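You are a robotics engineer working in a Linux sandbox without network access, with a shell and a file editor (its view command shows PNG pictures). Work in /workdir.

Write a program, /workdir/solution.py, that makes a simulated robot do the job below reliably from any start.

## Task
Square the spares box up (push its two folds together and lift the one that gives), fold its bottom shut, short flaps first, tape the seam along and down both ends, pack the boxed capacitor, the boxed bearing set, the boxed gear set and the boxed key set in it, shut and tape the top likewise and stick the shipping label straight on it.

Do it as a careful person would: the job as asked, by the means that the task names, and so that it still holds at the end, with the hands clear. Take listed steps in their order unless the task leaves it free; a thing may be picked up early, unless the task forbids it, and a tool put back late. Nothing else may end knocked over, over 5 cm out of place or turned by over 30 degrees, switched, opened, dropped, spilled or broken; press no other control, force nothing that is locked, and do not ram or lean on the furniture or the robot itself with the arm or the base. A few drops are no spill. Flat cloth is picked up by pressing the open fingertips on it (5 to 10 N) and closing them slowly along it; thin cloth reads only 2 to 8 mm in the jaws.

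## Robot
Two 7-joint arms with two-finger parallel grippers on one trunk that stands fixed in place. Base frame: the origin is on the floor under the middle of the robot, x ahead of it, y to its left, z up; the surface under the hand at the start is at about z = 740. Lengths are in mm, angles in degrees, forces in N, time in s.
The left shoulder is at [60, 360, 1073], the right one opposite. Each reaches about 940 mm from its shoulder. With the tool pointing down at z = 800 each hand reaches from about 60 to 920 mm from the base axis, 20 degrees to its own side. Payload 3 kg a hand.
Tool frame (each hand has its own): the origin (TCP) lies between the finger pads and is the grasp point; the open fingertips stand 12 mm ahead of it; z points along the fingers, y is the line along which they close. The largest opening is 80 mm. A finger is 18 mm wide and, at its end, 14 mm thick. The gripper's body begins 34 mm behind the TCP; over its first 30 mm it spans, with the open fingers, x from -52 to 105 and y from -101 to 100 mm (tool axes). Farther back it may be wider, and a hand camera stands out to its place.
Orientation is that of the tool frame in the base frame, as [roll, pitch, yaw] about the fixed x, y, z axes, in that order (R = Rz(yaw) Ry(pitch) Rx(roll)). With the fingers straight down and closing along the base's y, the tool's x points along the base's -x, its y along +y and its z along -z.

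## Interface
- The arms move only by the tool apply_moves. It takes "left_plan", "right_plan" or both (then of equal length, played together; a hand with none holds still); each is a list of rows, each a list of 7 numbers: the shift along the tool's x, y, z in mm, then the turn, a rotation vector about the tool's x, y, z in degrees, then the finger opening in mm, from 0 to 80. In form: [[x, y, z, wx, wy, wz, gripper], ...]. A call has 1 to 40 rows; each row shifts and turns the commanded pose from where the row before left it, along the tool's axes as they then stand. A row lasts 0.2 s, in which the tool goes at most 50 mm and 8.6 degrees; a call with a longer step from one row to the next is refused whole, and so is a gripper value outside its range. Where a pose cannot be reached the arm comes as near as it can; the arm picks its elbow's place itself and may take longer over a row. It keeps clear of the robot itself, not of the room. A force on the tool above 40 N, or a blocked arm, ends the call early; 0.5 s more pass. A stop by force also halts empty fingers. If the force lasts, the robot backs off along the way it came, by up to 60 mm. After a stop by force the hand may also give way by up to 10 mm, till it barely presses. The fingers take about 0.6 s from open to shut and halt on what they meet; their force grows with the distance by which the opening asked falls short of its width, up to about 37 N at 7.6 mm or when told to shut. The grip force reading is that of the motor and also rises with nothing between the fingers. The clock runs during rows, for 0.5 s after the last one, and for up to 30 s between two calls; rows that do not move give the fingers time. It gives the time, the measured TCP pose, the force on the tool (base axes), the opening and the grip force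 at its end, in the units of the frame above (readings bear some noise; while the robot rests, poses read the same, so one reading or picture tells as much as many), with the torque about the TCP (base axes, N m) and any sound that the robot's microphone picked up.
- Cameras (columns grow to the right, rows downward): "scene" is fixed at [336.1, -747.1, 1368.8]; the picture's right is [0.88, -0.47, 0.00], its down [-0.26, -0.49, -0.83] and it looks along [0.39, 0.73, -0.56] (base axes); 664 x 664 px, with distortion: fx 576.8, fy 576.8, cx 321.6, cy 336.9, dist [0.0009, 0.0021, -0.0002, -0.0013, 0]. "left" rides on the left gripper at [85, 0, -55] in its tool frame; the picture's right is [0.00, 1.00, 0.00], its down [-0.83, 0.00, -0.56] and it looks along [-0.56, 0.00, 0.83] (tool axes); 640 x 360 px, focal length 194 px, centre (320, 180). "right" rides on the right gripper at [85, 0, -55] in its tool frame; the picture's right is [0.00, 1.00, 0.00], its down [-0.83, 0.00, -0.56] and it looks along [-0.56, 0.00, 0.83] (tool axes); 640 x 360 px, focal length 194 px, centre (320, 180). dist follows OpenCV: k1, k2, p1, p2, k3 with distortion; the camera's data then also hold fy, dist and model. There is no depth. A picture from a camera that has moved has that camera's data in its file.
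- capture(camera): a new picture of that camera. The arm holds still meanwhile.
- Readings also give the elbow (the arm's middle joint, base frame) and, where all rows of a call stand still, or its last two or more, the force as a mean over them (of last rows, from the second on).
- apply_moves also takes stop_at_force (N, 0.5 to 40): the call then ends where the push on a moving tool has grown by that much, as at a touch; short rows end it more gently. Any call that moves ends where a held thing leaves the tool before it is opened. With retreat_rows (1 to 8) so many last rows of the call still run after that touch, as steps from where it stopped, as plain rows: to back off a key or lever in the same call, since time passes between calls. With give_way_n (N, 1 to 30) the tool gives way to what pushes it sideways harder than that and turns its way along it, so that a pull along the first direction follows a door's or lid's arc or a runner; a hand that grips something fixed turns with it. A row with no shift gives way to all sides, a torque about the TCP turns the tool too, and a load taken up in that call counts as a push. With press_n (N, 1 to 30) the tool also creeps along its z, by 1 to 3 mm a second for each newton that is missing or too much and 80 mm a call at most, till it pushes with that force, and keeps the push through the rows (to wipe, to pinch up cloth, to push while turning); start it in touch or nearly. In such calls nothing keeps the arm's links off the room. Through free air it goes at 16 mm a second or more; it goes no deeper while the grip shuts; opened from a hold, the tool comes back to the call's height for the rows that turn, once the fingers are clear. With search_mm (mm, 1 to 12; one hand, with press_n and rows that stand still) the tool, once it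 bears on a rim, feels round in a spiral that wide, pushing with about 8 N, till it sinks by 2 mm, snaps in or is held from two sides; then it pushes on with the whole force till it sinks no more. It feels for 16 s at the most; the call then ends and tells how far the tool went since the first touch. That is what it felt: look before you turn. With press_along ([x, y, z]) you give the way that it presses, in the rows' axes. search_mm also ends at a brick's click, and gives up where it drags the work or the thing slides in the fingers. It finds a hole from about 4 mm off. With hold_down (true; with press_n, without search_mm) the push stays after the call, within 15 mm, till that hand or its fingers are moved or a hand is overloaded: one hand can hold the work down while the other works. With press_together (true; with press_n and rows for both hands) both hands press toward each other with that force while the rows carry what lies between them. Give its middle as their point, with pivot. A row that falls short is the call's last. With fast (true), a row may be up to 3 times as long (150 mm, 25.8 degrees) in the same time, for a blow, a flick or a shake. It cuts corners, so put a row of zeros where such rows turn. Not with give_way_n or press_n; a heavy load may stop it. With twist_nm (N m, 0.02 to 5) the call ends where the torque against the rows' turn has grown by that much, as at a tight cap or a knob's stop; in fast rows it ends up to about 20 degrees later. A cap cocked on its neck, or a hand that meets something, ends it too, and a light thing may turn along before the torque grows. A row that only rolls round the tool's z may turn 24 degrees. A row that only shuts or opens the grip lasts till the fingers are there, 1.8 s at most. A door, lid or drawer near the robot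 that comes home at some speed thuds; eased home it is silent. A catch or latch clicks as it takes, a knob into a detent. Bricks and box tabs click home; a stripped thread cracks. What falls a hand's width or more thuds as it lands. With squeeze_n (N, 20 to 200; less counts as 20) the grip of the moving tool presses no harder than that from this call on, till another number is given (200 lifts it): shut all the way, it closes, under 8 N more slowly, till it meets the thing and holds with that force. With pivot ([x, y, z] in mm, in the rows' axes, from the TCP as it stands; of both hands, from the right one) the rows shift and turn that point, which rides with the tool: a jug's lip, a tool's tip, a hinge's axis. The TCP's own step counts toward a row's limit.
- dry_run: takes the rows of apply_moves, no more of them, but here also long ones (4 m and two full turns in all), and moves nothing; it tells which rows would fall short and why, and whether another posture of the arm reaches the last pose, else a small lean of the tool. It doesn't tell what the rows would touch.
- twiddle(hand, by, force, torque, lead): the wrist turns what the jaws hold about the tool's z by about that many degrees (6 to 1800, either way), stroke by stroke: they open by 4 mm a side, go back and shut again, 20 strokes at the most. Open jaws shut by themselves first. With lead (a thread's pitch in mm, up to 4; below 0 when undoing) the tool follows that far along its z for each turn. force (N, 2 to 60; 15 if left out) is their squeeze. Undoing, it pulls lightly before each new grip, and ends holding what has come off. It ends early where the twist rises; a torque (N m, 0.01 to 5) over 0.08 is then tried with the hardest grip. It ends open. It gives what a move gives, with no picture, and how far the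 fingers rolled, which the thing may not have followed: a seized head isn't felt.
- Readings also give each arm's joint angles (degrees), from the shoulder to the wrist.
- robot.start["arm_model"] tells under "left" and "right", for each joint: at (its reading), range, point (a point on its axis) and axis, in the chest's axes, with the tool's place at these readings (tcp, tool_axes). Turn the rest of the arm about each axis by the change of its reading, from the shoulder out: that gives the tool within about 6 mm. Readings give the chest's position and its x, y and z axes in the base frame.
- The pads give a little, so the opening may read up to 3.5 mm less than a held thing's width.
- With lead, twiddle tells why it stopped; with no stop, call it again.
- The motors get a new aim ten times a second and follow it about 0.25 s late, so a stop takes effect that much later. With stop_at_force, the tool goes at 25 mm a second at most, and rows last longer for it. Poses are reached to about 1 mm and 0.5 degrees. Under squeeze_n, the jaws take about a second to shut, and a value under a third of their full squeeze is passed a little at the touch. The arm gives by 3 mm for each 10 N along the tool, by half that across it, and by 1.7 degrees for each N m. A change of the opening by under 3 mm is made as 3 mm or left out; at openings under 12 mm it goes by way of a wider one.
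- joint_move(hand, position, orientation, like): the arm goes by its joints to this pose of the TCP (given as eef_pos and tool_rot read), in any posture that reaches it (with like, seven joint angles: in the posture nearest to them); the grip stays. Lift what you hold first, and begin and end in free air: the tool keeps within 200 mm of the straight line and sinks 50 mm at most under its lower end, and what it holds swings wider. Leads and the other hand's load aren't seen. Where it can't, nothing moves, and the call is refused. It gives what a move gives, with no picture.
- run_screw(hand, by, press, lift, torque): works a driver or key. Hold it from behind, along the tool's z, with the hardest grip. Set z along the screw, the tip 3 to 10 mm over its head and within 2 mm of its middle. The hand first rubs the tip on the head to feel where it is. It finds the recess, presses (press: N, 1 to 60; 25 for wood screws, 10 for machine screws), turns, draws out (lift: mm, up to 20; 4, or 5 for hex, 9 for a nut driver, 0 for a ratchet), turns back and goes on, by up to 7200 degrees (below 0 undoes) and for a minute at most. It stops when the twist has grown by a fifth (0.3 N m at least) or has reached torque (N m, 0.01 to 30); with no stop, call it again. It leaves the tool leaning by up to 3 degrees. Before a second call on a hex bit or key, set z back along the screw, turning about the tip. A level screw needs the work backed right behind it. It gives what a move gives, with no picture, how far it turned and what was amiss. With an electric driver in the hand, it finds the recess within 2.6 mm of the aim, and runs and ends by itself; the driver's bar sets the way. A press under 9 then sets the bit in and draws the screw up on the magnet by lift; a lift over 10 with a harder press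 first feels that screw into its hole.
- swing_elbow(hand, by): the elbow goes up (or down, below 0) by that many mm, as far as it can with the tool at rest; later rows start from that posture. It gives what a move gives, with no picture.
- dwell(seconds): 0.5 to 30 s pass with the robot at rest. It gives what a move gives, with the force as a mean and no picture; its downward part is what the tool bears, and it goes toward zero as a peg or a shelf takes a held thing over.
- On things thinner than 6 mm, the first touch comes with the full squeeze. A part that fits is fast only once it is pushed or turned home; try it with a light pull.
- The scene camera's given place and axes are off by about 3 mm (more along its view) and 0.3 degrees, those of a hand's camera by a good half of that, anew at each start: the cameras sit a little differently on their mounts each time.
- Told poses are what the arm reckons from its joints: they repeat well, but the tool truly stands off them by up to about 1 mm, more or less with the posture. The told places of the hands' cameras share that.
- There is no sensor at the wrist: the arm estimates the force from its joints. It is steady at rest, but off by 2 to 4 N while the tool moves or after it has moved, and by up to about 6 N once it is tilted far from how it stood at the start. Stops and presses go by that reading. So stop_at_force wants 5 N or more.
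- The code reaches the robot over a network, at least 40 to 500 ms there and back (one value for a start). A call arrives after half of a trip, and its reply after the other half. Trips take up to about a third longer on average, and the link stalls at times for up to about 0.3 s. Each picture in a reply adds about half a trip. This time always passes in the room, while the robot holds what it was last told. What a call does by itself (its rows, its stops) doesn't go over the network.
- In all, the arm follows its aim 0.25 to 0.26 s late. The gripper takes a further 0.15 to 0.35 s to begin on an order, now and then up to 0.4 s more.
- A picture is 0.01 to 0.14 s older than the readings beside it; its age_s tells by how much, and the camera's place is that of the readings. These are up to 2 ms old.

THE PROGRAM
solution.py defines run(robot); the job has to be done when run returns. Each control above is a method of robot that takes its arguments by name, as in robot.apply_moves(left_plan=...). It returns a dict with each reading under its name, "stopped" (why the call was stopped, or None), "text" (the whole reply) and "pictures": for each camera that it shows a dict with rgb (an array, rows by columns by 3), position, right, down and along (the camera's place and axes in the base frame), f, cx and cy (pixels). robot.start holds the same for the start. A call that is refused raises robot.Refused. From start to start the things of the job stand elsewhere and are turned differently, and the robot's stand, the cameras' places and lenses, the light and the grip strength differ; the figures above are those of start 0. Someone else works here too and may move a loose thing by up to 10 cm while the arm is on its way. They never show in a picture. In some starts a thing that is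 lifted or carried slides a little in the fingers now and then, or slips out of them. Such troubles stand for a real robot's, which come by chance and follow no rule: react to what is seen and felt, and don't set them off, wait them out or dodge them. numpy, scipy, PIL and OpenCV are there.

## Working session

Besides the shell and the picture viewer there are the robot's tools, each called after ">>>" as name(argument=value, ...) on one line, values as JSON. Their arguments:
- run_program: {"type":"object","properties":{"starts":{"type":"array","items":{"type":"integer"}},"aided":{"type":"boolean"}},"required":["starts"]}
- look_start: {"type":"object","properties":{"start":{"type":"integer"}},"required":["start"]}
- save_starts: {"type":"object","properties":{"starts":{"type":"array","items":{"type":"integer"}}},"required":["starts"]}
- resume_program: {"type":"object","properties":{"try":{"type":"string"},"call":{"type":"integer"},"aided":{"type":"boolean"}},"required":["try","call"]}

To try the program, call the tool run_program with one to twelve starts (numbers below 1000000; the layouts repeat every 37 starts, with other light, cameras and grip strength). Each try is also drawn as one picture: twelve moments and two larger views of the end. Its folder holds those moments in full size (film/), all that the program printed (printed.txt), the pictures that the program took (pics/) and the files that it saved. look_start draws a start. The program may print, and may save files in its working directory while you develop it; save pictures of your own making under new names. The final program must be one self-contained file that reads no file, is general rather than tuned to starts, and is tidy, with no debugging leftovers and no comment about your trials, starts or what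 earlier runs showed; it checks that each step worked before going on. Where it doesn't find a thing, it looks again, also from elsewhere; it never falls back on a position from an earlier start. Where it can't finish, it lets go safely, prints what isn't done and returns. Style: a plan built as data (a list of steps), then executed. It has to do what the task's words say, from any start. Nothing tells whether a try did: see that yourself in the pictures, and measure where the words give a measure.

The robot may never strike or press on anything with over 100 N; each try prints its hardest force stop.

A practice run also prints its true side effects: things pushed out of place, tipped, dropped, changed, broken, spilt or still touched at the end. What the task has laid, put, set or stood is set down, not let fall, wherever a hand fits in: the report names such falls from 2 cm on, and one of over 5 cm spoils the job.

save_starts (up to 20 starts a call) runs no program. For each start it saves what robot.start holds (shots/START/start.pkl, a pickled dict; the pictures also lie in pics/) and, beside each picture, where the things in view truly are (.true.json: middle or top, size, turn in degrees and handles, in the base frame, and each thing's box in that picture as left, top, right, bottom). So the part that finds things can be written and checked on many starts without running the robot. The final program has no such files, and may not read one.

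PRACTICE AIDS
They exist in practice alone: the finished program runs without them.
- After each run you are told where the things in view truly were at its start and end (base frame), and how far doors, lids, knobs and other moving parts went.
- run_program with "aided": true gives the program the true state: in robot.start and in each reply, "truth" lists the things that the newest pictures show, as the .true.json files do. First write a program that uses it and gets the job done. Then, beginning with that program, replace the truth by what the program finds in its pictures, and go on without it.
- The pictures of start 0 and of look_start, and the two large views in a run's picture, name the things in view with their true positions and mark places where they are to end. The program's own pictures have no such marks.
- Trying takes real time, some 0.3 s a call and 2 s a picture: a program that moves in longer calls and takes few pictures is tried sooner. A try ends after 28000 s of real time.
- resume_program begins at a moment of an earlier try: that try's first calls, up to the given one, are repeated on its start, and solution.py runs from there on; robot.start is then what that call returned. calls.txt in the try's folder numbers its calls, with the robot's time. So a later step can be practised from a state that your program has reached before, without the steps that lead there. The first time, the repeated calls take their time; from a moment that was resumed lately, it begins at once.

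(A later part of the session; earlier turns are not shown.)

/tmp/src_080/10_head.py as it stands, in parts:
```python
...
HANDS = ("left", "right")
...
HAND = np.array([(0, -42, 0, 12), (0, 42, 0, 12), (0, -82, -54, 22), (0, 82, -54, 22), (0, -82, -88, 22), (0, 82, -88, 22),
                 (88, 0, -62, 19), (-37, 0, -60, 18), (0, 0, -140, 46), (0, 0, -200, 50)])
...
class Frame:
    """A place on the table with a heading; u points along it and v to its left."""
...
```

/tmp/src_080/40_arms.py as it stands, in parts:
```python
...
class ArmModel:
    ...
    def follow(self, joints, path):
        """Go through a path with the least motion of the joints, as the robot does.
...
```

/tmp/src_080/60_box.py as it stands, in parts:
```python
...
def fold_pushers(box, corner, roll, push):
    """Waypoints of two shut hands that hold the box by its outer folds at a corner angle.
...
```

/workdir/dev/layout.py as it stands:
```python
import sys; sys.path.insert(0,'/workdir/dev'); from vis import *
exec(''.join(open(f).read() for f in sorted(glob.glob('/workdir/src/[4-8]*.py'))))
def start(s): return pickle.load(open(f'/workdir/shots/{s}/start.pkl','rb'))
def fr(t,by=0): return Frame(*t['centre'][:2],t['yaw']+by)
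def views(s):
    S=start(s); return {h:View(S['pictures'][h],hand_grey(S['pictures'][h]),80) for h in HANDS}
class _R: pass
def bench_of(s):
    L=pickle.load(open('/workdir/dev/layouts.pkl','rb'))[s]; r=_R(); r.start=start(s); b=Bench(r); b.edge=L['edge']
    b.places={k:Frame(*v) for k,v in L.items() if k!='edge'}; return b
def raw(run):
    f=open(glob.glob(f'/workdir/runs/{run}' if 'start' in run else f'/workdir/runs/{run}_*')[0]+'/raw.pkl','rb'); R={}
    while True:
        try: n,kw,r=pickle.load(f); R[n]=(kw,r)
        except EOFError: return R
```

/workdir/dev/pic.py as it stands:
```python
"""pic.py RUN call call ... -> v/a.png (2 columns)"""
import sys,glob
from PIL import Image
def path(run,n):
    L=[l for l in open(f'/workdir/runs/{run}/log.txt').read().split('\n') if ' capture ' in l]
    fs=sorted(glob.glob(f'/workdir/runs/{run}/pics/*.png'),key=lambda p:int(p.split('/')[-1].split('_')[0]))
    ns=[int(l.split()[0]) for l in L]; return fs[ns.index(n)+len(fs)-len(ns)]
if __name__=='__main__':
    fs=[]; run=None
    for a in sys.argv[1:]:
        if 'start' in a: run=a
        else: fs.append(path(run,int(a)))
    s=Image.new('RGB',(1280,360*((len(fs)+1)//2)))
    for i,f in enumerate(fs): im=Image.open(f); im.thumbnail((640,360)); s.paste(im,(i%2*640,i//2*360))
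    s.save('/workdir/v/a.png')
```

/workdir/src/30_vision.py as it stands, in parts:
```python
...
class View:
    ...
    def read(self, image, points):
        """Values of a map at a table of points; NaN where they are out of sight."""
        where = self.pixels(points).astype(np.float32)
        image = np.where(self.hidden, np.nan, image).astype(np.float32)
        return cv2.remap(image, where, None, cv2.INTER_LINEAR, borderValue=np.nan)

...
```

View /workdir/v/a.png

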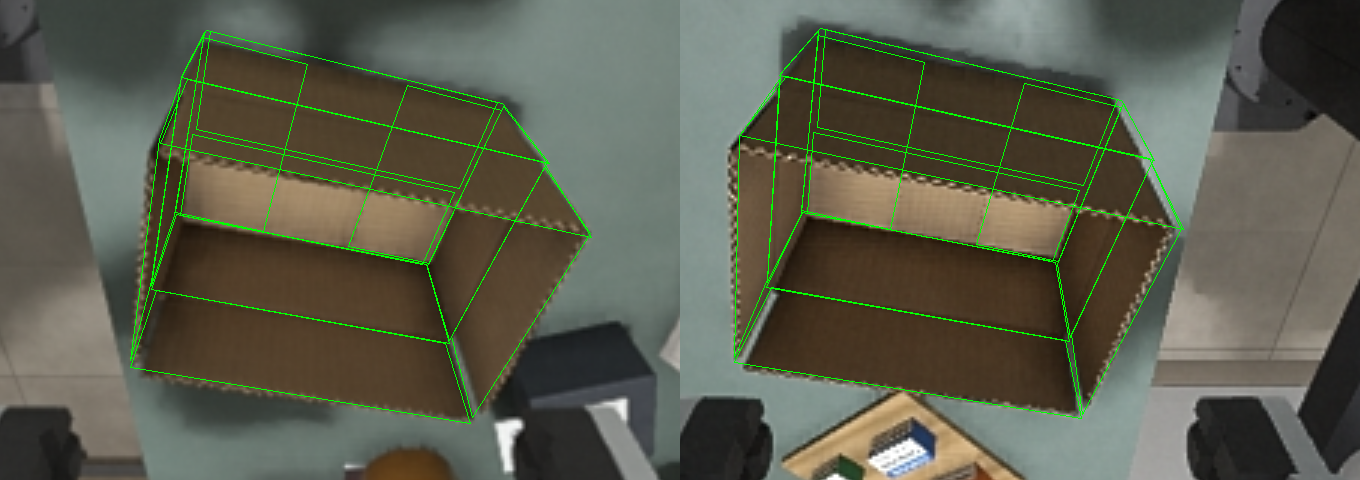

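```bash
cd /workdir && sed -n 1,40p runs/080_start50/log.txt | cut -c1-260; for r in 080_start58 080_start60 080_start63 080_start74 080_start93 080_start41 080_start46 080_start55 080_start101 080_start108 080_start110 075_start66; do echo $r; grep -n "follow\|dwell" runs/$r/log.txt | sed -n 1,8p | cut -c1-230; done | head -80
```

```text
== 0 find the things
1 t1.9 apply_moves cross:772<travel:794<peer:813 | l [ 470.2  189.8 1149.6] F[ 0.2  0.8 -0.8] w79.9 | r [ 469.8 -290.1 1149.3] F[-3.4  0.9 -0.2] w79.9
2 t1.9 capture look:687<peer:814<views_from:928 left
3 t1.9 capture look:687<peer:814<views_from:928 right
      fit [ 526.5 -198.5  -89.5] q0.88
      fit [625.  209.  -30.1] q0.90
      fit [ 535.5 -489.     0. ] q0.97
      fit [ 747. -347.    0.] q0.79
== 1 push the box open
4 t8.6 apply_moves cross:772<travel:794<peer:813 | l [ 501.6  -73.6 1059.4] F[-1.4 -0.8  0.6] w79.9 | r [ 501.5 -323.2 1061.5] F[-2.8  0.6  0.2] w79.9
5 t8.6 capture look:687<peer:814<views_of:932 left
6 t8.6 capture look:687<peer:814<views_of:932 right
      fit [ 526.5 -195.   -90. ] q0.80
      fit refined [ 526.4 -195.9  -89.8] [] q0.76
7 t11.8 apply_moves cross:772<travel:794<travel_both:805 | l [481.4 -96.2 842.2] F[-0.8 -0.9 -0.7] w40.1 | r [ 481.6 -295.8  842.2] F[-0.3 -0.8 -0.5] w40.1
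8 t13.1 apply_moves drag_flat_box:1135<place_flat_box:1149<open_box:1178 | l [480.5 -96.1 773. ] F[-2.  -0.6  0.1] w40.1 | r [ 482.2 -295.9  771.7] F[-1.2  0.4 -1.4] w40.1
9 t14.7 apply_moves drag_flat_box:1136<place_flat_box:1149<open_box:1178 | l [481.1 -95.  763.2] F[-2.1  0.3 10.3] w40.1 | r [ 482.  -296.3  764.2] F[-7.4 -1.9 19.4] w39.8
10 t16.1 apply_moves drag_flat_box:1138<place_flat_box:1149<open_box:1178 | l [485.3 -66.9 763.4] F[-0.1 -4.1  8.2] w40.1 | r [ 486.9 -267.5  764.3] F[-2.7 -9.2 17.2] w39.8
11 t17.1 apply_moves drag_flat_box:1139<place_flat_box:1149<open_box:1178 | l [484.5 -64.7 782.2] F[-1.3 -0.7 -1. ] w40.1 | r [ 484.6 -265.1  781.6] F[ 0.3 -0.9 -1.8] w40.1
12 t20.1 apply_moves cross:772<travel:794<peer:813 | l [ 504.5  -39.2 1060.2] F[-1.1 -1.1  0.3] w79.9 | r [ 504.4 -290.7 1059.5] F[-1.1  1.4 -0.1] w79.9
13 t20.1 capture look:687<peer:814<views_of:932 left
14 t20.1 capture look:687<peer:814<views_of:932 right
      fit [ 530.  -166.8  -90. ] q0.80
      fit refined [ 531.  -166.2  -89.9] [] q0.76
15 t23.5 apply_moves cross:772<travel:794<travel_both:805 | l [530.5  38.8 843.4] F[-1.2  0.9 -0.1] w0.0 | r [ 532.2 -371.2  842.8] F[-0.5  0.  -0.9] w0.0
16 t24.7 apply_moves open_box:1186<outcome:2018<attempt:2029 | l [531.3  38.1 771.4] F[ 0.3 -0.3 -1. ] w0.0 | r [ 530.9 -371.   771.3] F[-2.8  1.1  0.3] w0.0
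17 t26.3 apply_moves open_box:1187<outcome:2018<attempt:2029 | l [530.5  38.2 754.1] F[ 1.1 -0.2  0.3] w0.0 | r [ 531.9 -370.9  754.2] F[-2.   0.1 -0.7] w0.0
18 t28.5 apply_moves follow:1182<open_box:1189<outcome:2018 | l [531.7  27.1 754.1] F[-0.9 15.3  5.2] w0.0 | r [ 531.8 -359.1  754.2] F[ -1.9 -18.2  -0.2] w0.0
19 t32.7 apply_moves follow:1182<open_box:1190<outcome:2018 | l [532.5  19.4 812.9] F[ 1.1 16.5  1.9] w0.0 | r [ 531.  -359.8  754.8] F[ -1.9 -18.3  -1.7] w0.0
20 t39.6 apply_moves follow:1182<open_box:1191<outcome:2018 | l [530.8 -22.3 898.8] F[-1.6  3.9  0.8] w9.2 | r [ 531.8 -232.8  905.9] F[-1.9 -1.7  3.1] w0.0 STOP stopped in row 31 (left hand): the force on the tool passed its limit at 40 N (the readings are fr
      >> stopped in row 31 (left hand): the force on the tool passed its limit at 40 N (the readings are from after the stop); the commanded pose is now the measured one
21 t41.9 apply_moves grip:739<get_clear:2004<outcome:2023 | l [530.7 -22.  900.1] F[-1.   2.9 -1.6] w43.9 | r [ 531.3 -233.3  906.1] F[-2.1 -2.5  2.9] w0.0
22 t44.1 apply_moves grip:739<get_clear:2004<outcome:2023 | l [530.2 -22.7 899.6] F[-1.8  1.8 -3. ] w44.2 | r [ 532.9 -233.7  909. ] F[-0.2 -1.9  5.9] w43.2
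23 t45.2 apply_moves get_clear:2008<outcome:2023<attempt:2029 | l [530.7  -6.8 923.5] F[ 1.4  0.6 -4.3] w44.2 | r [ 531.5 -233.4  905.9] F[-3.1 -3.8 -0.2] w43.9
24 t46.6 apply_moves rise:756<get_clear:2009<outcome:2023 | l [ 531.2   -7.  1059.8] F[ 1.6 -0.8 -2.9] w44.2 | r [ 531.6 -233.4  905.8] F[-0.6  0.4 -0.7] w43.5
25 t47.6 apply_moves get_clear:2008<outcome:2023<attempt:2029 | l [ 531.1   -7.2 1059.8] F[ 1.6 -1.  -3.1] w44.2 | r [ 531.2 -239.2  933.8] F[-1.3 -0.5 -0.1] w43.5
26 t48.8 apply_moves rise:756<get_clear:2009<outcome:2023 | l [ 530.8   -7.3 1059.9] F[ 1.1 -1.1 -3.2] w44.2 | r [ 530.6 -239.1 1059.3] F[-0.3  0.5 -0.6] w43.5
27 t50.8 apply_moves cross:772<travel:794<peer:813 | l [ 506.1  -42.3 1109.6] F[-1.9 -0.7 -0.7] w79.9 | r [ 505.  -292.2 1108.8] F[-0.8  1.2 -0.5] w79.6
28 t50.8 capture look:687<peer:814<views_of:932 left
29 t50.8 capture look:687<peer:814<views_of:932 right
080_start58
38:26 t39.0 apply_moves follow:1182<open_box:1189<outcome:2018 | l [592.6  13.  752.9] F[ 0.2 14.   3.9] w0.0 | r [ 590.6 -374.2  753.4] F[ -0.2 -16.2  -0.7] w0.0
39:27 t43.2 apply_moves follow:1182<open_box:1190<outcome:2018 | l [593.3   7.3 811.4] F[ 0.7 20.6  2.2] w0.0 | r [ 589.9 -376.5  753.8] F[ -0.6 -22.6  -2.7] w0.0
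40:28 t50.0 apply_moves follow:1182<open_box:1191<outcome:2018 | l [591.1 -38.4 899.2] F[-0.3  1.3  0.3] w0.0 | r [ 591.  -237.7  904.2] F[-0.5 -3.7 -0.6] w0.0
41:29 t56.5 dwell wait:690<open_box:1192<outcome:2018 | l [591.1 -38.3 899.1] F[-0.5  1.6  0.4] w0.0 | r [ 591.1 -236.9  904.1] F[-1.6 -3.  -0.4] w0.0
42:30 t61.5 apply_moves follow:1182<open_box:1193<outcome:2018 | l [590.8  12.7 755.9] F[-1.1  0.4  2.5] w0.0 | r [ 590.3 -336.7  853.5] F[-2.2 -1.9  2.2] w0.0
89:60 t135.3 dwell wait:690<fold_short_flaps:1387<outcome:2018 | l [ 559.9 -101.9  917.2] F[ 0.8  1.1 11.2] w0.0 | r [ 560.7 -256.3  916.3] F[-2.2 -1.9 12.1] w0.0
803:335 t727.6 dwell wait:690<fold_short_flaps:1387<outcome:2018 | l [559.7 -89.7 843.2] F[ 0.7  1.6 11.6] w0.0 | r [ 563.6 -244.5  842.1] F[-2.1 -2.8 15. ] w0.0
080_start60
57:42 t80.8 apply_moves follow:1182<open_box:1189<outcome:2018 | l [517.7 -31.  753.2] F[-2.3 16.5  4.7] w0.0 | r [ 515.2 -418.5  754.6] F[ -1.3 -19.2  -0.1] w0.0
58:43 t85.1 apply_moves follow:1182<open_box:1190<outcome:2018 | l [518.7 -38.7 811.7] F[ 0.6 19.2  2.7] w0.0 | r [ 515.2 -419.2  755.8] F[ -2.9 -20.8  -1.9] w0.0
59:44 t92.0 apply_moves follow:1182<open_box:1191<outcome:2018 | l [516.4 -82.9 898.5] F[ 1.1  0.2 -2.4] w0.0 | r [ 515.3 -281.   904.4] F[-1.  -3.3  0.7] w0.0
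60:45 t98.7 dwell wait:690<open_box:1192<outcome:2018 | l [516.4 -82.9 899.1] F[ 1.7  0.  -1.7] w0.0 | r [ 515.4 -281.   904.4] F[-1.  -3.3  0.7] w0.0
61:46 t103.8 apply_moves follow:1182<open_box:1193<outcome:2018 | l [516.4 -32.5 756.5] F[-1.   0.6  1. ] w0.0 | r [ 514.8 -379.1  853.6] F[-1.7  0.1  1.4] w0.0
112:80 t187.4 dwell wait:690<fold_short_flaps:1387<outcome:2018 | l [ 545.8 -133.4  917.4] F[1.6 0.6 9.2] w0.0 | r [ 544.9 -288.6  916.8] F[-4.  -4.3 17.1] w0.0
897:352 t813.9 dwell wait:690<fold_short_flaps:1387<outcome:2018 | l [ 545.8 -136.7  843.1] F[1.4 1.1 7. ] w0.0 | r [ 546.  -291.8  842.5] F[-2.8 -4.7 12.7] w0.0
080_start63
18:10 t19.4 apply_moves follow:1182<open_box:1189<outcome:2018 | l [589.   73.5 753.9] F[ 1.1 15.9  1. ] w0.0 | r [ 558.3 -312.6  754.7] F[ -2.4 -15.3   2.8] w0.0
19:11 t23.8 apply_moves follow:1182<open_box:1190<outcome:2018 | l [589.2  65.6 813.1] F[ 3.1 18.   0.9] w0.0 | r [ 558.  -313.3  755.1] F[ -0.8 -16.9   0.2] w0.0
20:12 t30.8 apply_moves follow:1182<open_box:1191<outcome:2018 | l [584.   22.  899.3] F[ 0.5  3.2 -1.1] w0.0 | r [ 568.7 -176.2  906.3] F[ 0.4 -1.5  1.5] w0.0
21:13 t37.5 dwell wait:690<open_box:1192<outcome:2018 | l [584.1  22.1 899.2] F[-0.1  3.3 -0.6] w0.0 | r [ 568.7 -175.8  906.3] F[ 1.  -1.2  1.8] w0.0
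22:14 t42.6 apply_moves follow:1182<open_box:1193<outcome:2018 | l [588.   72.4 756.8] F[ 0.5  2.5 -0.2] w0.0 | r [ 561.4 -274.7  854.6] F[-0.6 -0.3  1.4] w0.0
68:43 t121.4 dwell wait:690<fold_short_flaps:1387<outcome:2018 | l [561.8  15.9 917.2] F[ 0.9 -0.5 12.4] w0.0 | r [ 560.8 -137.1  916.3] F[ 0.4 -6.   7.5] w0.0
657:289 t719.6 dwell wait:690<fold_short_flaps:1387<outcome:2018 | l [561.7  18.1 843.4] F[-1.1  2.8 11.5] w0.0 | r [ 562.5 -135.5  841.9] F[ 0.7 -5.1  6.5] w0.0
080_start74
40:28 t53.7 apply_moves follow:1182<open_box:1189<outcome:2018 | l [566.1  74.4 753.2] F[-0.1 16.9  1.5] w0.0 | r [ 553.4 -312.4  754.4] F[ -1.4 -15.5   0. ] w0.0
41:29 t57.9 apply_moves follow:1182<open_box:1190<outcome:2018 | l [566.9  66.9 813.7] F[ 1.5 19.1  2.8] w0.0 | r [ 553.3 -312.7  754.7] F[ -0.4 -18.1  -2.5] w0.0
42:30 t64.7 apply_moves follow:1182<open_box:1191<outcome:2018 | l [563.5  22.7 899.2] F[-1.6  4.9 -1.6] w0.0 | r [ 557.  -174.9  904.3] F[ 0.3  0.2 -1.3] w0.0
43:31 t71.3 dwell wait:690<open_box:1192<outcome:2018 | l [563.6  22.8 899. ] F[-1.6  4.4 -1.7] w0.0 | r [ 556.9 -175.1  904.3] F[ 0.3  0.3 -1.3] w0.0
44:32 t76.3 apply_moves follow:1182<open_box:1193<outcome:2018 | l [564.9  73.6 756.9] F[-1.3  2.4  1.1] w0.0 | r [ 554.4 -274.8  853.9] F[-1.3 -1.2  1. ] w0.0
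90:61 t149.1 dwell wait:690<fold_short_flaps:1387<outcome:2018 | l [561.1 -12.8 917.3] F[-1.6  5.3 11.6] w0.0 | r [ 562.4 -167.1  916.3] F[0.4 0.1 9.7] w0.0
687:305 t695.4 dwell wait:690<fold_short_flaps:1387<outcome:2018 | l [561.7 -13.1 842.9] F[0.5 4.5 8. ] w0.0 | r [ 563.3 -166.6  842.5] F[1.8 0.5 9.3] w0.0
080_start93
29:19 t33.2 apply_moves follow:1182<open_box:1189<outcome:2018 | l [593.3 163.9 753.9] F[-1.2 14.2  2.5] w0.0 | r [ 585.1 -223.4  752.9] F[  1.3 -16.8  -0.7] w0.0
30:20 t37.4 apply_moves follow:1182<open_box:1190<outcome:2018 | l [594.  156.2 813.4] F[ 0.  16.4  3.4] w0.0 | r [ 584.2 -223.7  753.1] F[  1.1 -17.8  -3.5] w0.0
31:21 t44.3 apply_moves follow:1182<open_box:1191<outcome:2018 | l [592.4 111.9 900.1] F[-1.8 -1.4 -1.7] w0.0 | r [587.4 -86.2 903.3] F[ 0.8  0.1 -0.9] w0.0
32:22 t50.9 dwell wait:690<open_box:1192<outcome:2018 | l [592.3 111.9 899.9] F[-1.7 -1.3 -1.8] w0.0 | r [587.5 -86.4 903.4] F[ 0.9  0.2 -0.9] w0.0
33:23 t56.0 apply_moves follow:1182<open_box:1193<outcome:2018 | l [592.3 162.8 757.4] F[-0.9 -1.3 -0.1] w0.0 | r [ 585.  -185.1  852.5] F[-0.4  1.5  0.2] w0.0
82:55 t137.6 dwell wait:690<fold_short_flaps:1387<outcome:2018 | l [558.9  45.6 916.3] F[ 0.6 -2.   7.4] w0.0 | r [ 564.6 -107.8  917.6] F[-1.6  0.7 13.1] w0.0
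697:292 t710.2 dwell wait:690<fold_short_flaps:1387<outcome:2018 | l [561.   45.  842.3] F[-2.7 -0.9  8.5] w0.0 | r [ 561.7 -109.4  843.6] F[ 1.6  1.  12.9] w0.0
080_start41
29:19 t33.4 apply_moves follow:1182<open_box:1189<outcome:2018 | l [561.6 117.5 752.9] F[ 0.4 17.2  3.6] w0.0 | r [ 561.5 -269.9  753.7] F[ -0.8 -14.9  -0.2] w0.0
30:20 t37.6 apply_moves follow:1182<open_box:1190<outcome:2018 | l [561.4 110.  811.4] F[-1.5 18.1  1.3] w0.0 | r [ 560.8 -270.7  754. ] F[ -3.3 -18.3  -0.6] w0.0
31:21 t44.5 apply_moves follow:1182<open_box:1191<outcome:2018 | l [560.6  66.5 898. ] F[-0.9 -0.5  1.1] w0.0 | r [ 560.7 -132.   904.1] F[-0.5 -1.4 -1.4] w0.0
32:22 t51.2 dwell wait:690<open_box:1192<outcome:2018 | l [560.4  66.3 898.1] F[-1.1 -0.6  1. ] w0.0 | r [ 560.7 -132.3  904.1] F[-0.7 -1.1 -1.5] w0.0
33:23 t56.2 apply_moves follow:1182<open_box:1193<outcome:2018 | l [560.7 117.6 756. ] F[ 0.1  0.6 -1.2] w0.0 | r [ 560.7 -232.2  853.9] F[-0.7  0.5  2. ] w0.0
80:53 t134.6 dwell wait:690<fold_short_flaps:1387<outcome:2018 | l [562.8  45.8 917. ] F[ 0.  -0.8 12.5] w0.0 | r [ 563.5 -108.   916.5] F[ 0.5 -1.3  5.6] w0.0
080_start46
31:21 t40.6 apply_moves follow:1182<open_box:1189<outcome:2018 | l [564.8  58.1 753.7] F[ 2.2 15.9  2.9] w0.0 | r [ 562.1 -329.6  754.1] F[ -0.1 -17.6   1.6] w0.0
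32:22 t45.1 apply_moves follow:1182<open_box:1190<outcome:2018 | l [565.   50.5 813.7] F[ 1.  19.2  4. ] w0.0 | r [ 561.7 -329.8  755. ] F[  0.7 -16.8  -0.1] w0.0
33:23 t52.2 apply_moves follow:1182<open_box:1191<outcome:2018 | l [563.3   7.1 900.4] F[1.4 3.2 0.6] w0.0 | r [ 562.5 -192.1  905.5] F[-1.1 -4.4  4. ] w0.0
34:24 t59.1 dwell wait:690<open_box:1192<outcome:2018 | l [563.1   7.3 900.1] F[0.7 3.8 1.1] w0.0 | r [ 562.5 -191.6  905.5] F[-0.3 -4.   2.6] w0.0
35:25 t64.4 apply_moves follow:1182<open_box:1193<outcome:2018 | l [563.3  57.4 761.3] F[-2.3  3.7 10.7] w0.0 | r [ 562.3 -291.2  853.7] F[ 0.3 -2.   2.2] w0.0
81:54 t148.5 dwell wait:690<fold_short_flaps:1387<outcome:2018 | l [560.6 -14.  917. ] F[ 0.3  4.1 14.4] w0.0 | r [ 560.1 -167.5  915.6] F[ 2.4 -3.5  5.1] w0.0
969:338 t872.5 dwell wait:690<fold_short_flaps:1387<outcome:2018 | l [561.9 -13.3 842.8] F[0.2 4.6 7.6] w0.0 | r [ 563.1 -166.9  842.1] F[ 1.5 -2.5  5.3] w0.0
080_start55
28:18 t29.1 apply_moves follow:1182<open_box:1189<outcome:2018 | l [548.9 -15.7 753.6] F[-1.1 17.6  4.7] w0.0 | r [ 545.  -402.4  754.1] F[ -0.2 -17.   -0.4] w0.0
29:19 t33.3 apply_moves follow:1182<open_box:1190<outcome:2018 | l [549.7 -22.9 812.9] F[-0.4 21.   4.1] w0.0 | r [ 544.9 -402.7  755.2] F[  0.3 -19.1   0.2] w0.0
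30:20 t40.2 apply_moves follow:1182<open_box:1191<outcome:2018 | l [547.8 -66.9 898.5] F[0.9 4.2 0.1] w0.0 | r [ 546.1 -264.7  905.3] F[-0.2 -0.8  0.6] w0.0
31:21 t46.8 dwell wait:690<open_box:1192<outcome:2018 | l [546.9 -67.5 899.1] F[ 1.1  3.6 -0.1] w0.0 | r [ 545.9 -265.1  905.2] F[-0.1 -0.8  0.9] w0.0
32:22 t51.9 apply_moves follow:1182<open_box:1193<outcome:2018 | l [548.  -17.  761.2] F[-0.2  2.7  8.6] w0.0 | r [ 545.4 -364.7  853.7] F[-0.4  1.2  0.9] w0.0
78:51 t126.5 dwell wait:690<fold_short_flaps:1387<outcome:2018 | l [ 562.4 -119.2  916.8] F[2.2 1.  8.4] w0.0 | r [ 562.3 -274.7  916.8] F[ 0.7 -0.7  7.8] w0.0
080_start101
28:18 t28.7 apply_moves follow:1182<open_box:1189<outcome:2018 | l [593.4  59.1 752.3] F[ 0.1 14.7  3.1] w0.0 | r [ 591.8 -328.9  752.4] F[  0.  -17.1   0.7] w0.0
29:19 t32.9 apply_moves follow:1182<open_box:1190<outcome:2018 | l [594.3  51.6 812.3] F[-0.5 15.6  4.4] w0.0 | r [ 591.6 -329.3  753.4] F[ -0.7 -17.2  -2.6] w0.0
30:20 t39.6 apply_moves follow:1182<open_box:1191<outcome:2018 | l [592.2   6.9 899. ] F[-0.9 -0.2 -1.4] w0.0 | r [ 592.  -191.1  902.8] F[-0.7 -2.2 -1.4] w0.0
31:21 t46.2 dwell wait:690<open_box:1192<outcome:2018 | l [592.1   7.1 898.9] F[-0.9 -0.2 -1.5] w0.0 | r [ 592.  -191.6  902.7] F[-0.9 -2.1 -1.4] w0.0
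32:22 t51.2 apply_moves follow:1182<open_box:1193<outcome:2018 | l [592.1  57.5 756.3] F[-0.5 -0.2  0.3] w0.0 | r [ 591.4 -290.   852.3] F[-0.8 -0.2 -0.8] w0.0
80:53 t125.4 dwell wait:690<fold_short_flaps:1387<outcome:2018 | l [562.4  17.2 916.6] F[-0.2  1.1 10.2] w0.0 | r [ 563.2 -136.6  916.3] F[-3.7  1.1  9.4] w0.0
798:359 t786.9 dwell wait:690<fold_short_flaps:1387<outcome:2018 | l [564.4  15.  842.8] F[-0.3 -0.5 10.9] w0.0 | r [ 563.5 -138.4  841.7] F[-3.4 -1.5  4.8] w0.0
080_start108
28:18 t28.8 apply_moves follow:1182<open_box:1189<outcome:2018 | l [561.6  14.7 754.4] F[-0.4 14.2  4.2] w0.0 | r [ 559.7 -371.9  753.7] F[ -0.1 -14.5   0.3] w0.0
29:19 t33.0 apply_moves follow:1182<open_box:1190<outcome:2018 | l [562.1   7.  813.1] F[-1.  17.4  3.7] w0.0 | r [ 558.9 -372.5  754.5] F[ -1.4 -15.8  -1.8] w0.0
30:20 t39.7 apply_moves follow:1182<open_box:1191<outcome:2018 | l [560.7 -36.9 899.1] F[1.9 0.1 0.5] w0.0 | r [ 560.  -234.4  904.4] F[-1.  -1.5  0.3] w0.0
31:21 t46.3 dwell wait:690<open_box:1192<outcome:2018 | l [560.6 -37.  899. ] F[2.1 0.2 1.5] w0.0 | r [ 559.9 -234.4  904.4] F[-1.  -1.4 -0.1] w0.0
32:22 t51.2 apply_moves follow:1182<open_box:1193<outcome:2018 | l [561.6  13.  763.5] F[-3.5  1.3 14.6] w0.0 | r [ 559.3 -333.7  853. ] F[-0.3  1.3  0.1] w0.0
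79:52 t127.8 dwell wait:690<fold_short_flaps:1387<outcome:2018 | l [557.8 -58.4 916.3] F[ 4.2 -2.9 11.1] w0.0 | r [ 559.2 -212.3  916.7] F[-1.5 -2.1 13.1] w0.0
752:318 t704.6 dwell wait:690<fold_short_flaps:1387<outcome:2018 | l [558.9 -62.1 843.4] F[ 1.9 -0.7  8. ] w0.0 | r [ 558.3 -216.3  842.1] F[ 1.4 -2.8  9.1] w0.0
080_start110
30:20 t33.4 apply_moves follow:1182<open_box:1189<outcome:2018 | l [594.4  73.7 753.3] F[-0.8 13.2  2.8] w0.0 | r [ 589.8 -313.9  754. ] F[ -0.1 -15.5  -0.6] w0.0
```

```bash
cd /workdir && grep -H "open_box.*STOP" runs/*/log.txt | cut -c1-250 | tail -12; grep -c "follow.*open_box" runs/*/log.txt | awk -F: '$2>0' | wc -l; ls runs/080_start50/film; grep -n "follow.*open_box" runs/075_start66/log.txt | cut -c1-250; cat runs/075_start66/steps.txt | head -5
```

```text
runs/057_start14/log.txt:17 t31.8 apply_moves open_box:1057<outcome:1639<attempt:1650 | l [582.7  41.9 753. ] F[-1.7 -0.3  2. ] w0.0 | r [ 582.8 -368.3  753.2] F[-1.2  0.4  1.5] w0.0 STOP stopped in row 5 (right hand): the force on the tool changed b
runs/069_start26/log.txt:11 t20.9 apply_moves follow:1146<open_box:1154<outcome:1945 | l [586.1  66.4 811.6] F[ 1.1  0.8 -0.9] w0.0 | r [ 556.2 -311.9  752.5] F[ 1.2 -2.1 -1.3] w0.0 STOP stopped in row 18 (right hand): the force on the tool passed it
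runs/075_start66/log.txt:20 t40.1 apply_moves follow:1165<open_box:1174<outcome:1977 | l [593.2 107.9 828.4] F[ 0.5  3.4 -0.9] w0.0 | r [ 590.7 -270.2  765.1] F[-0.1 -3.8 -3.1] w7.2 STOP stopped in row 5 (right hand): the force on the tool passed its
runs/080_start50/log.txt:20 t39.6 apply_moves follow:1182<open_box:1191<outcome:2018 | l [530.8 -22.3 898.8] F[-1.6  3.9  0.8] w9.2 | r [ 531.8 -232.8  905.9] F[-1.9 -1.7  3.1] w0.0 STOP stopped in row 31 (left hand): the force on the tool passed its
68
00_0s.png
01_15s.png
02_20s.png
03_33s.png
04_40s.png
05_51s.png
06_56s.png
07_72s.png
08_82s.png
09_95s.png
10_104s.png
11_119s.png
28:18 t34.0 apply_moves follow:1165<open_box:1172<outcome:1977 | l [592.8 119.7 753.1] F[-0.3 16.4  4.2] w0.0 | r [ 590.6 -268.4  753.2] F[ -0.5 -15.3  -0.9] w0.0
29:19 t38.4 apply_moves follow:1165<open_box:1173<outcome:1977 | l [593.2 113.5 811.4] F[-0.5 20.8 -0.6] w0.0 | r [ 590.2 -271.   752.6] F[  0.  -19.8  -4.2] w0.0
30:20 t40.1 apply_moves follow:1165<open_box:1174<outcome:1977 | l [593.2 107.9 828.4] F[ 0.5  3.4 -0.9] w0.0 | r [ 590.7 -270.2  765.1] F[-0.1 -3.8 -3.1] w7.2 STOP stopped in row 5 (right hand): the force on the tool passed its limit at 40 N (the re
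53:36 t65.0 apply_moves follow:1165<open_box:1172<outcome:1977 | l [589.8 115.2 754.2] F[-1.6 16.6  1.3] w0.0 | r [ 575.1 -272.6  753.7] F[ -2.3 -14.7  -1.1] w0.0
54:37 t69.4 apply_moves follow:1165<open_box:1173<outcome:1977 | l [590.2 107.2 814.1] F[ 1.2 19.4  1. ] w0.0 | r [ 575.1 -272.9  754.3] F[ -2.4 -15.9  -3. ] w0.0
55:38 t76.5 apply_moves follow:1165<open_box:1174<outcome:1977 | l [587.5  63.6 899.7] F[-2.4  3.1 -1.2] w0.0 | r [ 579.8 -135.1  905.8] F[-0.3 -0.9 -0.9] w0.0
57:40 t88.5 apply_moves follow:1165<open_box:1176<outcome:1977 | l [590.  113.9 761.2] F[-3.8  2.5  9.8] w0.0 | r [ 576.  -234.2  854.2] F[-0.1  0.2  2. ] w0.0
0@0 find the thing t2 
1@3 push the box o t93 
2@44 stand it botto t121 e[-0.  2.3 -0.1] [73 2 3 2]/75.3 [0 0 0 0]
3@55 square it t143 e[0.7 0.6 0.9] [91 3 2 2]/92.4 [-2 -1 0 0]
4@65 fold the short t180 e[1. 1.2 0.5] [89 69 2 3]/90.9 [68 68 0 0]
```

```bash
cd /workdir; python3 - <<'E'
exec(open('/workdir/dev/vw.py').read())
box=Frame(531,-166.2,-90)
for c in (100,110,118,122,126,130):
    w=fold_pushers(box,c,1,3)
    B={h:w[h][0]+HAND[:,:3]@w[h][1].T for h in HANDS}
    d=np.linalg.norm(B['left'][:,None]-B['right'][None],axis=2)-HAND[:,3][:,None]-HAND[:,3][None]
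    print(c,np.round(w['left'][0]),np.round(w['right'][0]),d.min().round())
E
```

```text
100 [531. -12. 885.] [ 531. -282.  888.] 185.0
110 [531. -18. 892.] [ 531. -265.  896.] 172.0
118 [531. -21. 896.] [ 531. -249.  900.] 161.0
122 [531. -23. 897.] [ 531. -241.  902.] 155.0
126 [531. -24. 898.] [ 531. -232.  903.] 148.0
130 [531. -24. 899.] [ 531. -223.  904.] 140.0
```

```bash
cd /workdir && cat dev/build.sh; cat dev/harness.py 2>/dev/null | head -120; cat /tmp/e2.py
```

```text
#!/bin/bash
# build.sh final | build.sh dev [stop=99] [tries=3] [resume_run resume_step] [extra.py]
cd /workdir; cat src/*.py > solution.py
if [ "$1" != final ]; then
  cat dev/harness.py >> solution.py
  R=None; [ -n "$4" ] && [ "$4" != - ] && R="('$4',$5)" && python3 -c "
import pickle,glob; d=(glob.glob('/workdir/runs/$4')+glob.glob('/workdir/runs/$4_*'))[0]; print('resume',d.split('/')[-1],'call',pickle.load(open(d+'/state_$5.pkl','rb'))['n'])"
  echo "DEV_STOP=${2:-99}; DEV_TRIES=${3:-3}; DEV_RESUME=$R" >> solution.py
  [ -n "$6" ] && cat $6 >> solution.py
fi
python3 -c "import ast;ast.parse(open('solution.py').read())"; python3 -m pyflakes solution.py 2>/dev/null | head


# ======== DEV HARNESS
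import pickle as _pk, glob as _glob, sys as _sys, json as _json
np.set_printoptions(precision=1,suppress=True,linewidth=200)
_T={}
class _Proxy:
    def __init__(s,robot,n,start):
        s._r=robot; s.n=n; s.start=start; s.Refused=robot.Refused; s.t=0; s.log=open('log.txt','w'); s.raw=open('raw.pkl','wb')
    def __getattr__(s,name):
        f=getattr(s._r,name)
        def call(**kw):
            try: r=f(**kw)
            except s.Refused as e:
                s.log.write(f'REFUSED {name} {e}\n'); s.log.flush(); print('   refused',name,str(e)[:120]); raise
            s.n+=1; s.t=r.get('time',s.t)
            if name=='capture' and s.t!=getattr(s,'__dict__').get('tt'): _T.clear(); s.tt=s.t
            for t in r.get('truth',[]): _T[t['name'].replace('spares box ','')]=t
            who=[]; fr=_sys._getframe(1)
            while fr and len(who)<4:
                if fr.f_code.co_name not in('move','go','both','<lambda>','<dictcomp>','<listcomp>'): who.append(f'{fr.f_code.co_name}:{fr.f_lineno}')
                fr=fr.f_back
            L=f"{s.n} t{s.t} {name} {'<'.join(who[:3])}"
            if name=='capture':
                L+=' '+kw['camera']
                if 'truth' in r: _pk.dump(dict(_T),open(f'truth_{s.n}.pkl','wb'))
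            elif 'left_eef_pos' in r:
                L+=''.join(f" | {h[0]} {np.array(r[h+'_eef_pos'])} F{np.array(r[h+'_ft_force'])} w{r[h+'_width']}" for h in HANDS)
            if 'left_eef_pos' in r: _pk.dump((s.n,kw,{k:v for k,v in r.items() if k!='pictures'}),s.raw); s.raw.flush()
            ex=[l for l in r['text'].split('\n') if l and not l.startswith(('time','left_','right_','chest','left joints','right joints','hardest','stops so far'))] if name!='capture' else []
            if r.get('stopped'): L+=f" STOP {r['stopped']}"
            s.log.write(L+''.join('\n      >> '+l[:300] for l in ex)+'\n'); s.log.flush()
            return r
        return call
def _truth(bench):
    t=_T.get('spares box')
    if not t or bench.box is None: return ''
    g=lambda n:round(_T.get(n,{}).get('now',-99)); a=t['yaw']; cor=_T.get('left wall',{}).get('now',90)
    c=Frame(*t['centre'][:2],a); s=-1 if bench.stance==UPRIGHT else 1
    c=c.moved(76.75*cos(cor),0 if bench.stance==LYING else s*76.75*sin(cor)); e='top' if bench.stance==UPRIGHT else 'bottom'
    return f"e{np.array([bench.box.x-c.x,bench.box.y-c.y,wrap(bench.box.yaw-a,180)])} {np.round(astuple(bench.form)).astype(int)}/{cor} {[g(f'{w} {e} flap') for w in('left','right','front','back')]}".replace('  ',' ').replace(', ',' ')
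_fit,_refine=fit,refine
def fit(*a,**k):
    r=_fit(*a,**k); _ROBOT.log.write(f'      fit {np.array(astuple(r[0]))} q{r[1]:.2f}\n'); return r
def refine(*a,**k):
    r=_refine(*a,**k); _ROBOT.log.write(f'      fit refined {np.array(astuple(r[0]))} {r[1]} q{r[2]:.2f}\n'); return r
def run(robot):
    global _ROBOT
    first=0
    if DEV_RESUME:
        d=(_glob.glob(f'/workdir/runs/{DEV_RESUME[0]}')+_glob.glob(f'/workdir/runs/{DEV_RESUME[0]}_*'))[0]; st=_pk.load(open(f'{d}/state_{DEV_RESUME[1]}.pkl','rb')); first=DEV_RESUME[1]
        _ROBOT=_Proxy(robot,st['n'],st['start']); bench=Bench(_ROBOT); bench.arms.aim=st['aim']; bench.arms.reply=st['reply']
        def back(v): return Load(*v[1:]) if isinstance(v,tuple) and v[:1]==('Load',) else globals()[v[0]](*v[1:]) if isinstance(v,tuple) and v[:1] in(('Frame',),('Form',),('Stance',)) else Frame(*v[1:]) if isinstance(v,tuple) and v[:1]==('F',) else {k:back(x) for k,x in v.items()} if isinstance(v,dict) else v
        bench.__dict__.update(back(st['bench'])); bench.arms.rear=(bench.edge or np.inf)+505
        for k,v in st.get('sets',{}).items(): setattr(bench,k,{p for p in PARTS if p.name in v})
        if 'form' not in st['bench']: bench.stance,bench.form=BOTTOM_UP,Form(90,65)
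    else:
        _ROBOT=_Proxy(robot,0,robot.start); bench=Bench(_ROBOT)
    def flat(v): return (type(v).__name__,*astuple(v)) if isinstance(v,(Frame,Form,Stance,Load)) else {k:flat(x) for k,x in v.items()} if isinstance(v,dict) else v
    def save(i):
      with suppress(Exception): _pk.dump(dict(n=_ROBOT.n,start=dict(_ROBOT.start),aim=bench.arms.aim,reply=dict(bench.arms.reply),bench=flat({k:v for k,v in bench.__dict__.items() if k not in("arms","views","neighbours","handled","stowed")}),sets={k:[p.name for p in getattr(bench,k)] for k in("handled","stowed")}),open(f'state_{i}.pkl','wb'))
    for i,step in enumerate(PLAN):
        if i<first: continue
        save(i)
        if i>=DEV_STOP: break
        _ROBOT.log.write(f'== {i} {step.name}\n'); n0=_ROBOT.n
        ok=attempt(bench,replace(step,tries=min(step.tries,DEV_TRIES)))
        L=f'{i}@{n0} {step.name[:14]} t{_ROBOT.t:.0f} '+_truth(bench); open('steps.txt','a').write(L+'\n')
        if not ok: print('FAILED',L); return
    save(len(PLAN)); print('end',L)
def _sync(bench,n):
    a=bench.arms; a.reply=_ROBOT._r.start; a.aim={h:(*a.pose(h),a.width(h)) for h in HANDS}; _ROBOT.n=n
    if not getattr(bench,'station',None): bench.station=bench.spot(True)
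_ffg=find_fallen_gun
def find_fallen_gun(bench):
    place,tumble=_ffg(bench); t=_T.get('red tape gun',{})
    print(f"  @{_ROBOT.n} est",np.round(astuple(place)),np.round(astuple(tumble)),place.place(tumble.place((-93,-18,29))),'true',t.get('handles'),t.get('yaw'),t.get('tilt'))
    return place,tumble
_first=[1]
def _exp(bench):
    if _first:
        _first.clear(); _sync(bench,_CALL); bench.gun_home=bench.places[GUN.name]
    _ACT(bench)
_CALL=167; _ACT=tape_seam; PLAN[8]=Step('exp',_exp,is_taped,tries=5)
_s0=_sync
def _sync(bench,n): _s0(bench,n); bench.form=Form(90,90,55,55); bench.box=Frame(514.5,135.4,1.1)
```

```bash
cd /workdir && cat runs/080_start55/steps.txt; grep -n "STOP\|REFUSED\|>>\|^==" runs/080_start55/log.txt | cut -c1-420 | sed -n 8,30p; awk '/^== 8/{f=1} f' runs/080_start55/log.txt | grep -v "^      " | sed -n 1,75p | sed -E 's/apply_moves //; s/\| l [^|]*//' | cut -c1-150
```

```text
0@0 find the thing t2 
1@3 push the box o t56 
2@26 stand it botto t80 
3@37 square it t101 
4@47 fold the short t132 
5@55 turn the box l t152 
6@65 fold the first t175 
7@75 fold the secon t199 
8@86 tape the botto t984 
121:== 7 fold the second long bottom flap
139:== 8 tape the bottom
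161:      >> heard: rip
165:      >> heard: rip
169:      >> heard: rip
172:      >> heard: rip
174:      >> heard: rip
176:      >> heard: rip
187:      >> heard: rip
189:      >> heard: rip
192:      >> heard: rip, rip
196:      >> heard: rip
199:      >> heard: rip
201:      >> right hand out of reach, approached as far as the arm can: row 5 (row 5: joint 4 at its end (1 is at the shoulder); short by 3.0 mm and 0.0 degrees)
202:      >> heard: rip
206:      >> heard: snap
212:143 t318.4 apply_moves put_back:916<carry_back:923<get_clear:2012 | l [ 593.7   -9.5 1073.9] F[ 1.9  0.4 -0.1] w70.0 | r [ 528.9 -517.4  769.5] F[-1.2  0.6 -3.2] w22.0 STOP stopped in row 10 (right hand): the force on the tool changed by as much as was asked; the commanded pose now lies on the row's line, as far along as the tool got
213:      >> stopped in row 10 (right hand): the force on the tool changed by as much as was asked; the commanded pose now lies on the row's line, as far along as the tool got
267:      >> heard: rip
270:      >> heard: rip
274:      >> heard: rip
276:      >> heard: rip
285:      >> heard: rip
== 8 tape the bottom
87 t203.3 cross:772<travel:794<shut_flaps:1645 | r [ 469.7 -440.5 1099.7] F[1.3 0.2 1.3] w80.0
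88 t205.2 shut_flaps:1646<tape_seam:1706<outcome:2018 | r [ 470.  -440.1 1099.8] F[1.2 0.  1.5] w80.0
89 t206.4 shut_flaps:1647<tape_seam:1706<outcome:2018 | r [ 469.9 -440.1 1099.8] F[0.9 0.  1.3] w80.0
90 t208.2 shut_flaps:1648<tape_seam:1706<outcome:2018 | r [ 469.9 -440.  1099.9] F[1.1 0.1 1.3] w80.0
91 t212.5 cross:772<travel:794<peer:813 | r [ 557.  -523.   897.7] F[-0.2  0.7  0.9] w80.0
92 t212.5 capture look:687<peer:814<see:957 right
93 t214.3 take_gun:1454<tape_seam:1707<outcome:2018 | r [ 528.8 -515.9  822. ] F[-0.1  0.6  0.3] w56.0
94 t217.5 take:900<take_gun:1455<tape_seam:1707 | r [ 537.5 -517.8  767.3] F[-0.1  1.   0.9] w56.0
95 t219.4 grip:739<take:902<take_gun:1455 | r [ 537.1 -517.6  767.4] F[-0.1  1.   0.6] w22.0
96 t219.4 capture look:687<handle_pixels:1461<bring_gun:1653 right
97 t222.2 bring_gun:1654<tape_seam:1710<outcome:2018 | r [ 537.5 -516.9  917.6] F[-1.5 -0.2 -5.2] w22.0
98 t229.3 bring_gun:1655<tape_seam:1710<outcome:2018 | r [ 780.5 -234.7 1141.5] F[  1.6   1.1 -10.1] w22.0
99 t229.3 capture look:687<handle_pixels:1461<bring_gun:1656 right
100 t231.7 roll:1608<bring_gun:1659<tape_seam:1710 | r [ 797.  -234.8 1054.1] F[ 2.3  2.5 -9.3] w22.0
101 t233.3 roll:1608<hover:1612<far_end:1662 | r [ 790.5 -234.8 1037.8] F[ 1.9  1.2 -7.5] w22.0
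102 t234.9 roll:1608<lay:1626<far_end:1663 | r [ 780.1 -234.6 1037.7] F[ 1.2  0.8 -8.3] w22.0
103 t236.4 roll:1608<lay:1626<far_end:1663 | r [ 776.2 -234.3 1038. ] F[ 2.5  1.2 -8.5] w22.0
104 t237.8 roll:1608<lay:1626<far_end:1663 | r [ 772.9 -234.6 1038.1] F[ 6.3  0.9 -9.3] w22.0
105 t239.2 roll:1608<lay:1626<far_end:1663 | r [ 771.4 -235.  1038.2] F[ 5.6  1.  -8.7] w22.0
106 t240.7 roll:1608<lay:1626<far_end:1663 | r [ 769.2 -235.1 1037.9] F[ 6.5  1.2 -8. ] w22.2
107 t242.1 roll:1608<lay:1626<far_end:1663 | r [ 768.6 -234.5 1037.9] F[ 6.7  1.7 -8.2] w22.4
108 t243.9 roll:1608<lay:1626<far_end:1663 | r [ 766.7 -235.2 1050.5] F[ 6.7  0.6 -7.7] w22.4
109 t245.8 roll:1608<lay:1626<far_end:1663 | r [ 765.6 -234.9 1062.6] F[ 4.9  0.8 -8.4] w22.6
110 t247.2 roll:1608<lay:1626<far_end:1663 | r [ 762.4 -235.2 1063. ] F[ 5.7  1.1 -8.9] w22.8
111 t249.1 roll:1608<lay:1626<far_end:1663 | r [ 759.9 -234.6 1074.9] F[ 6.3  1.5 -8.2] w23.2
112 t251.7 roll:1608<hover:1612<far_end:1664 | r [ 744.2 -234.4 1101.8] F[ 2.2  0.9 -8.5] w22.0
113 t253.3 roll:1608<lay:1626<seam:1673 | r [ 743.9 -234.  1096.1] F[ 2.4  1.7 -2.2] w22.0
114 t255.4 roll:1608<lay:1626<seam:1673 | r [ 721.1 -233.5 1095.8] F[ 3.8  1.8 -0.8] w22.0
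115 t257.6 roll:1608<lay:1626<seam:1673 | r [ 696.2 -233.5 1095.6] F[3.5 1.9 0. ] w22.0
116 t262.7 seam:1674<tape_seam:1710<outcome:2018 | r [ 696.1 -233.4 1095.4] F[ 2.1  1.7 -0.3] w22.0
117 t264.7 seam:1675<tape_seam:1710<outcome:2018 | r [ 695.8 -233.7 1095.5] F[ 2.9  0.7 -1.3] w22.0
118 t266.5 roll:1608<lay:1626<seam:1677 | r [ 681.  -233.2 1101.3] F[ 2.1  1.9 -4.1] w22.0
119 t268.0 roll:1608<lay:1626<seam:1677 | r [ 681.3 -233.7 1101.2] F[ 2.4  2.5 -1.8] w22.0
120 t269.4 roll:1608<lay:1626<seam:1677 | r [ 681.5 -233.6 1101.2] F[2.2 1.7 0.4] w22.0
121 t270.9 roll:1608<lay:1626<seam:1677 | r [ 681.5 -233.6 1101.2] F[2.3 1.8 0.2] w22.0
122 t272.3 roll:1608<lay:1626<seam:1677 | r [ 681.2 -233.6 1101.2] F[2.5 2.1 0.4] w22.0
123 t273.7 roll:1608<lay:1626<seam:1677 | r [ 681.2 -233.7 1101.2] F[2.6 2.1 0.2] w22.0
124 t275.2 roll:1608<lay:1626<seam:1677 | r [ 681.1 -233.7 1101.3] F[3.  2.3 2.3] w22.0
125 t278.0 roll:1608<lay:1626<seam:1677 | r [ 639.3 -232.8 1106.7] F[3.1 2.  5.7] w22.0
126 t280.8 roll:1608<lay:1626<seam:1677 | r [ 597.2 -232.7 1107.6] F[3.  1.  1.7] w22.0
127 t283.7 roll:1608<lay:1626<seam:1677 | r [ 554.  -232.  1104.9] F[2.8 1.1 3.9] w22.0
128 t286.5 roll:1608<lay:1626<seam:1677 | r [ 512.3 -231.8 1099. ] F[2.5 0.2 0.9] w22.0
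129 t289.4 roll:1608<lay:1626<seam:1677 | r [ 470.6 -231.2 1089.2] F[3.9 1.1 0.3] w22.0
130 t290.8 roll:1608<lay:1626<seam:1677 | r [ 470.5 -231.4 1089.1] F[2.5 1.3 3.3] w22.0
131 t293.4 roll:1608<lay:1626<seam:1677 | r [ 430.1 -229.8 1075.9] F[ 2.2  1.5 -3.4] w22.2
132 t294.9 roll:1608<lay:1626<seam:1677 | r [ 430.2 -230.6 1075.1] F[1.  0.8 1.1] w22.2
133 t297.5 roll:1608<lay:1626<seam:1677 | r [ 391.9 -229.8 1058.7] F[ 2.4  2.2 -2.4] w22.6
134 t299.1 roll:1608<lay:1626<seam:1677 | r [ 368.3 -229.8 1050.6] F[ 1.7  0.6 -1.3] w22.8
135 t300.6 withdraw:1695<tape_seam:1712<outcome:2018 | r [ 370.3 -228.6 1125.8] F[ 2.1  0.7 -9. ] w22.0
136 t302.8 withdraw:1696<tape_seam:1712<outcome:2018 | r [ 371.1 -229.5 1124.6] F[ 1.3  1.2 -9.7] w22.0
137 t306.0 withdraw:1697<tape_seam:1712<outcome:2018 | r [ 646.7 -534.5 1052. ] F[ 1.2  1.4 -9.6] w22.0
138 t307.2 grip:739<get_clear:2004<outcome:2023 | r [ 646.6 -534.4 1052.4] F[ 1.4  0.9 -9.4] w22.0
139 t308.3 get_clear:2008<outcome:2023<attempt:2029 | r [ 646.4 -534.5 1052.3] F[ 0.9  1.6 -9.6] w22.0
140 t311.7 cross:772<travel:794<carry_back:922 | r [ 538.6 -516.7 1135.5] F[-0.2  1.1 -4.3] w22.0
141 t313.8 put_back:914<carry_back:923<get_clear:2012 | r [ 532.1 -517.   918. ] F[ 0.2 -0.1 -2.7] w22.0
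142 t315.8 put_back:915<carry_back:923<get_clear:2012 | r [ 529.  -517.9  792.8] F[-0.8  0.9 -1.3] w22.0
143 t318.4 put_back:916<carry_back:923<get_clear:2012 | r [ 528.9 -517.4  769.5] F[-1.2  0.6 -3.2] w22.0 STOP stopped in row 10 (right hand): the forc
144 t320.1 grip:739<release:908<put_back:917 | r [ 529.1 -517.4  769.5] F[-0.9  0.9 -0.3] w52.0
145 t321.5 put_back:918<carry_back:923<get_clear:2012 | r [ 537.8 -517.1  838.1] F[-0.3  1.5 -0.6] w52.0
146 t325.9 cross:772<travel:794<peer:813 | r [ 570.1 -358.1 1108.7] F[-0.5  1.1 -0.1] w80.0
147 t325.9 capture look:687<peer:814<views_of:932 left
148 t325.9 capture look:687<peer:814<views_of:932 right
149 t328.8 cross:772<travel:794<park:808 | r [ 469.2 -439.7 1101.5] F[0.6 0.3 0.9] w80.0
150 t332.3 cross:772<travel:794<peer:813 | r [ 468.8 -439.9 1101.5] F[ 0.5 -0.1  1.6] w80.0
151 t332.3 capture look:687<peer:814<is_taped:1725 left
152 t336.0 cross:772<travel:794<peer:813 | r [ 471.  -289.5 1149.7] F[-0.1  1.5 -0.7] w80.0
153 t336.0 capture look:687<peer:814<views_from:928 left
154 t336.0 capture look:687<peer:814<views_from:928 right
155 t340.0 cross:772<travel:794<peer:813 | r [ 439.3 -626.5 1090. ] F[-0.5  1.7 -0.8] w80.0
156 t340.0 capture look:687<peer:814<views_of:932 left
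157 t340.0 capture look:687<peer:814<views_of:932 right
158 t345.3 cross:772<travel:794<park:808 | r [ 439.5 -626.2 1090.1] F[ 0.8  0.9 -0.3] w80.0
159 t348.6 cross:772<travel:794<peer:813 | r [ 565.8 -357.4 1108.1] F[ 0.   1.2 -0.6] w80.0
160 t348.6 capture look:687<peer:814<views_of:932 left
```

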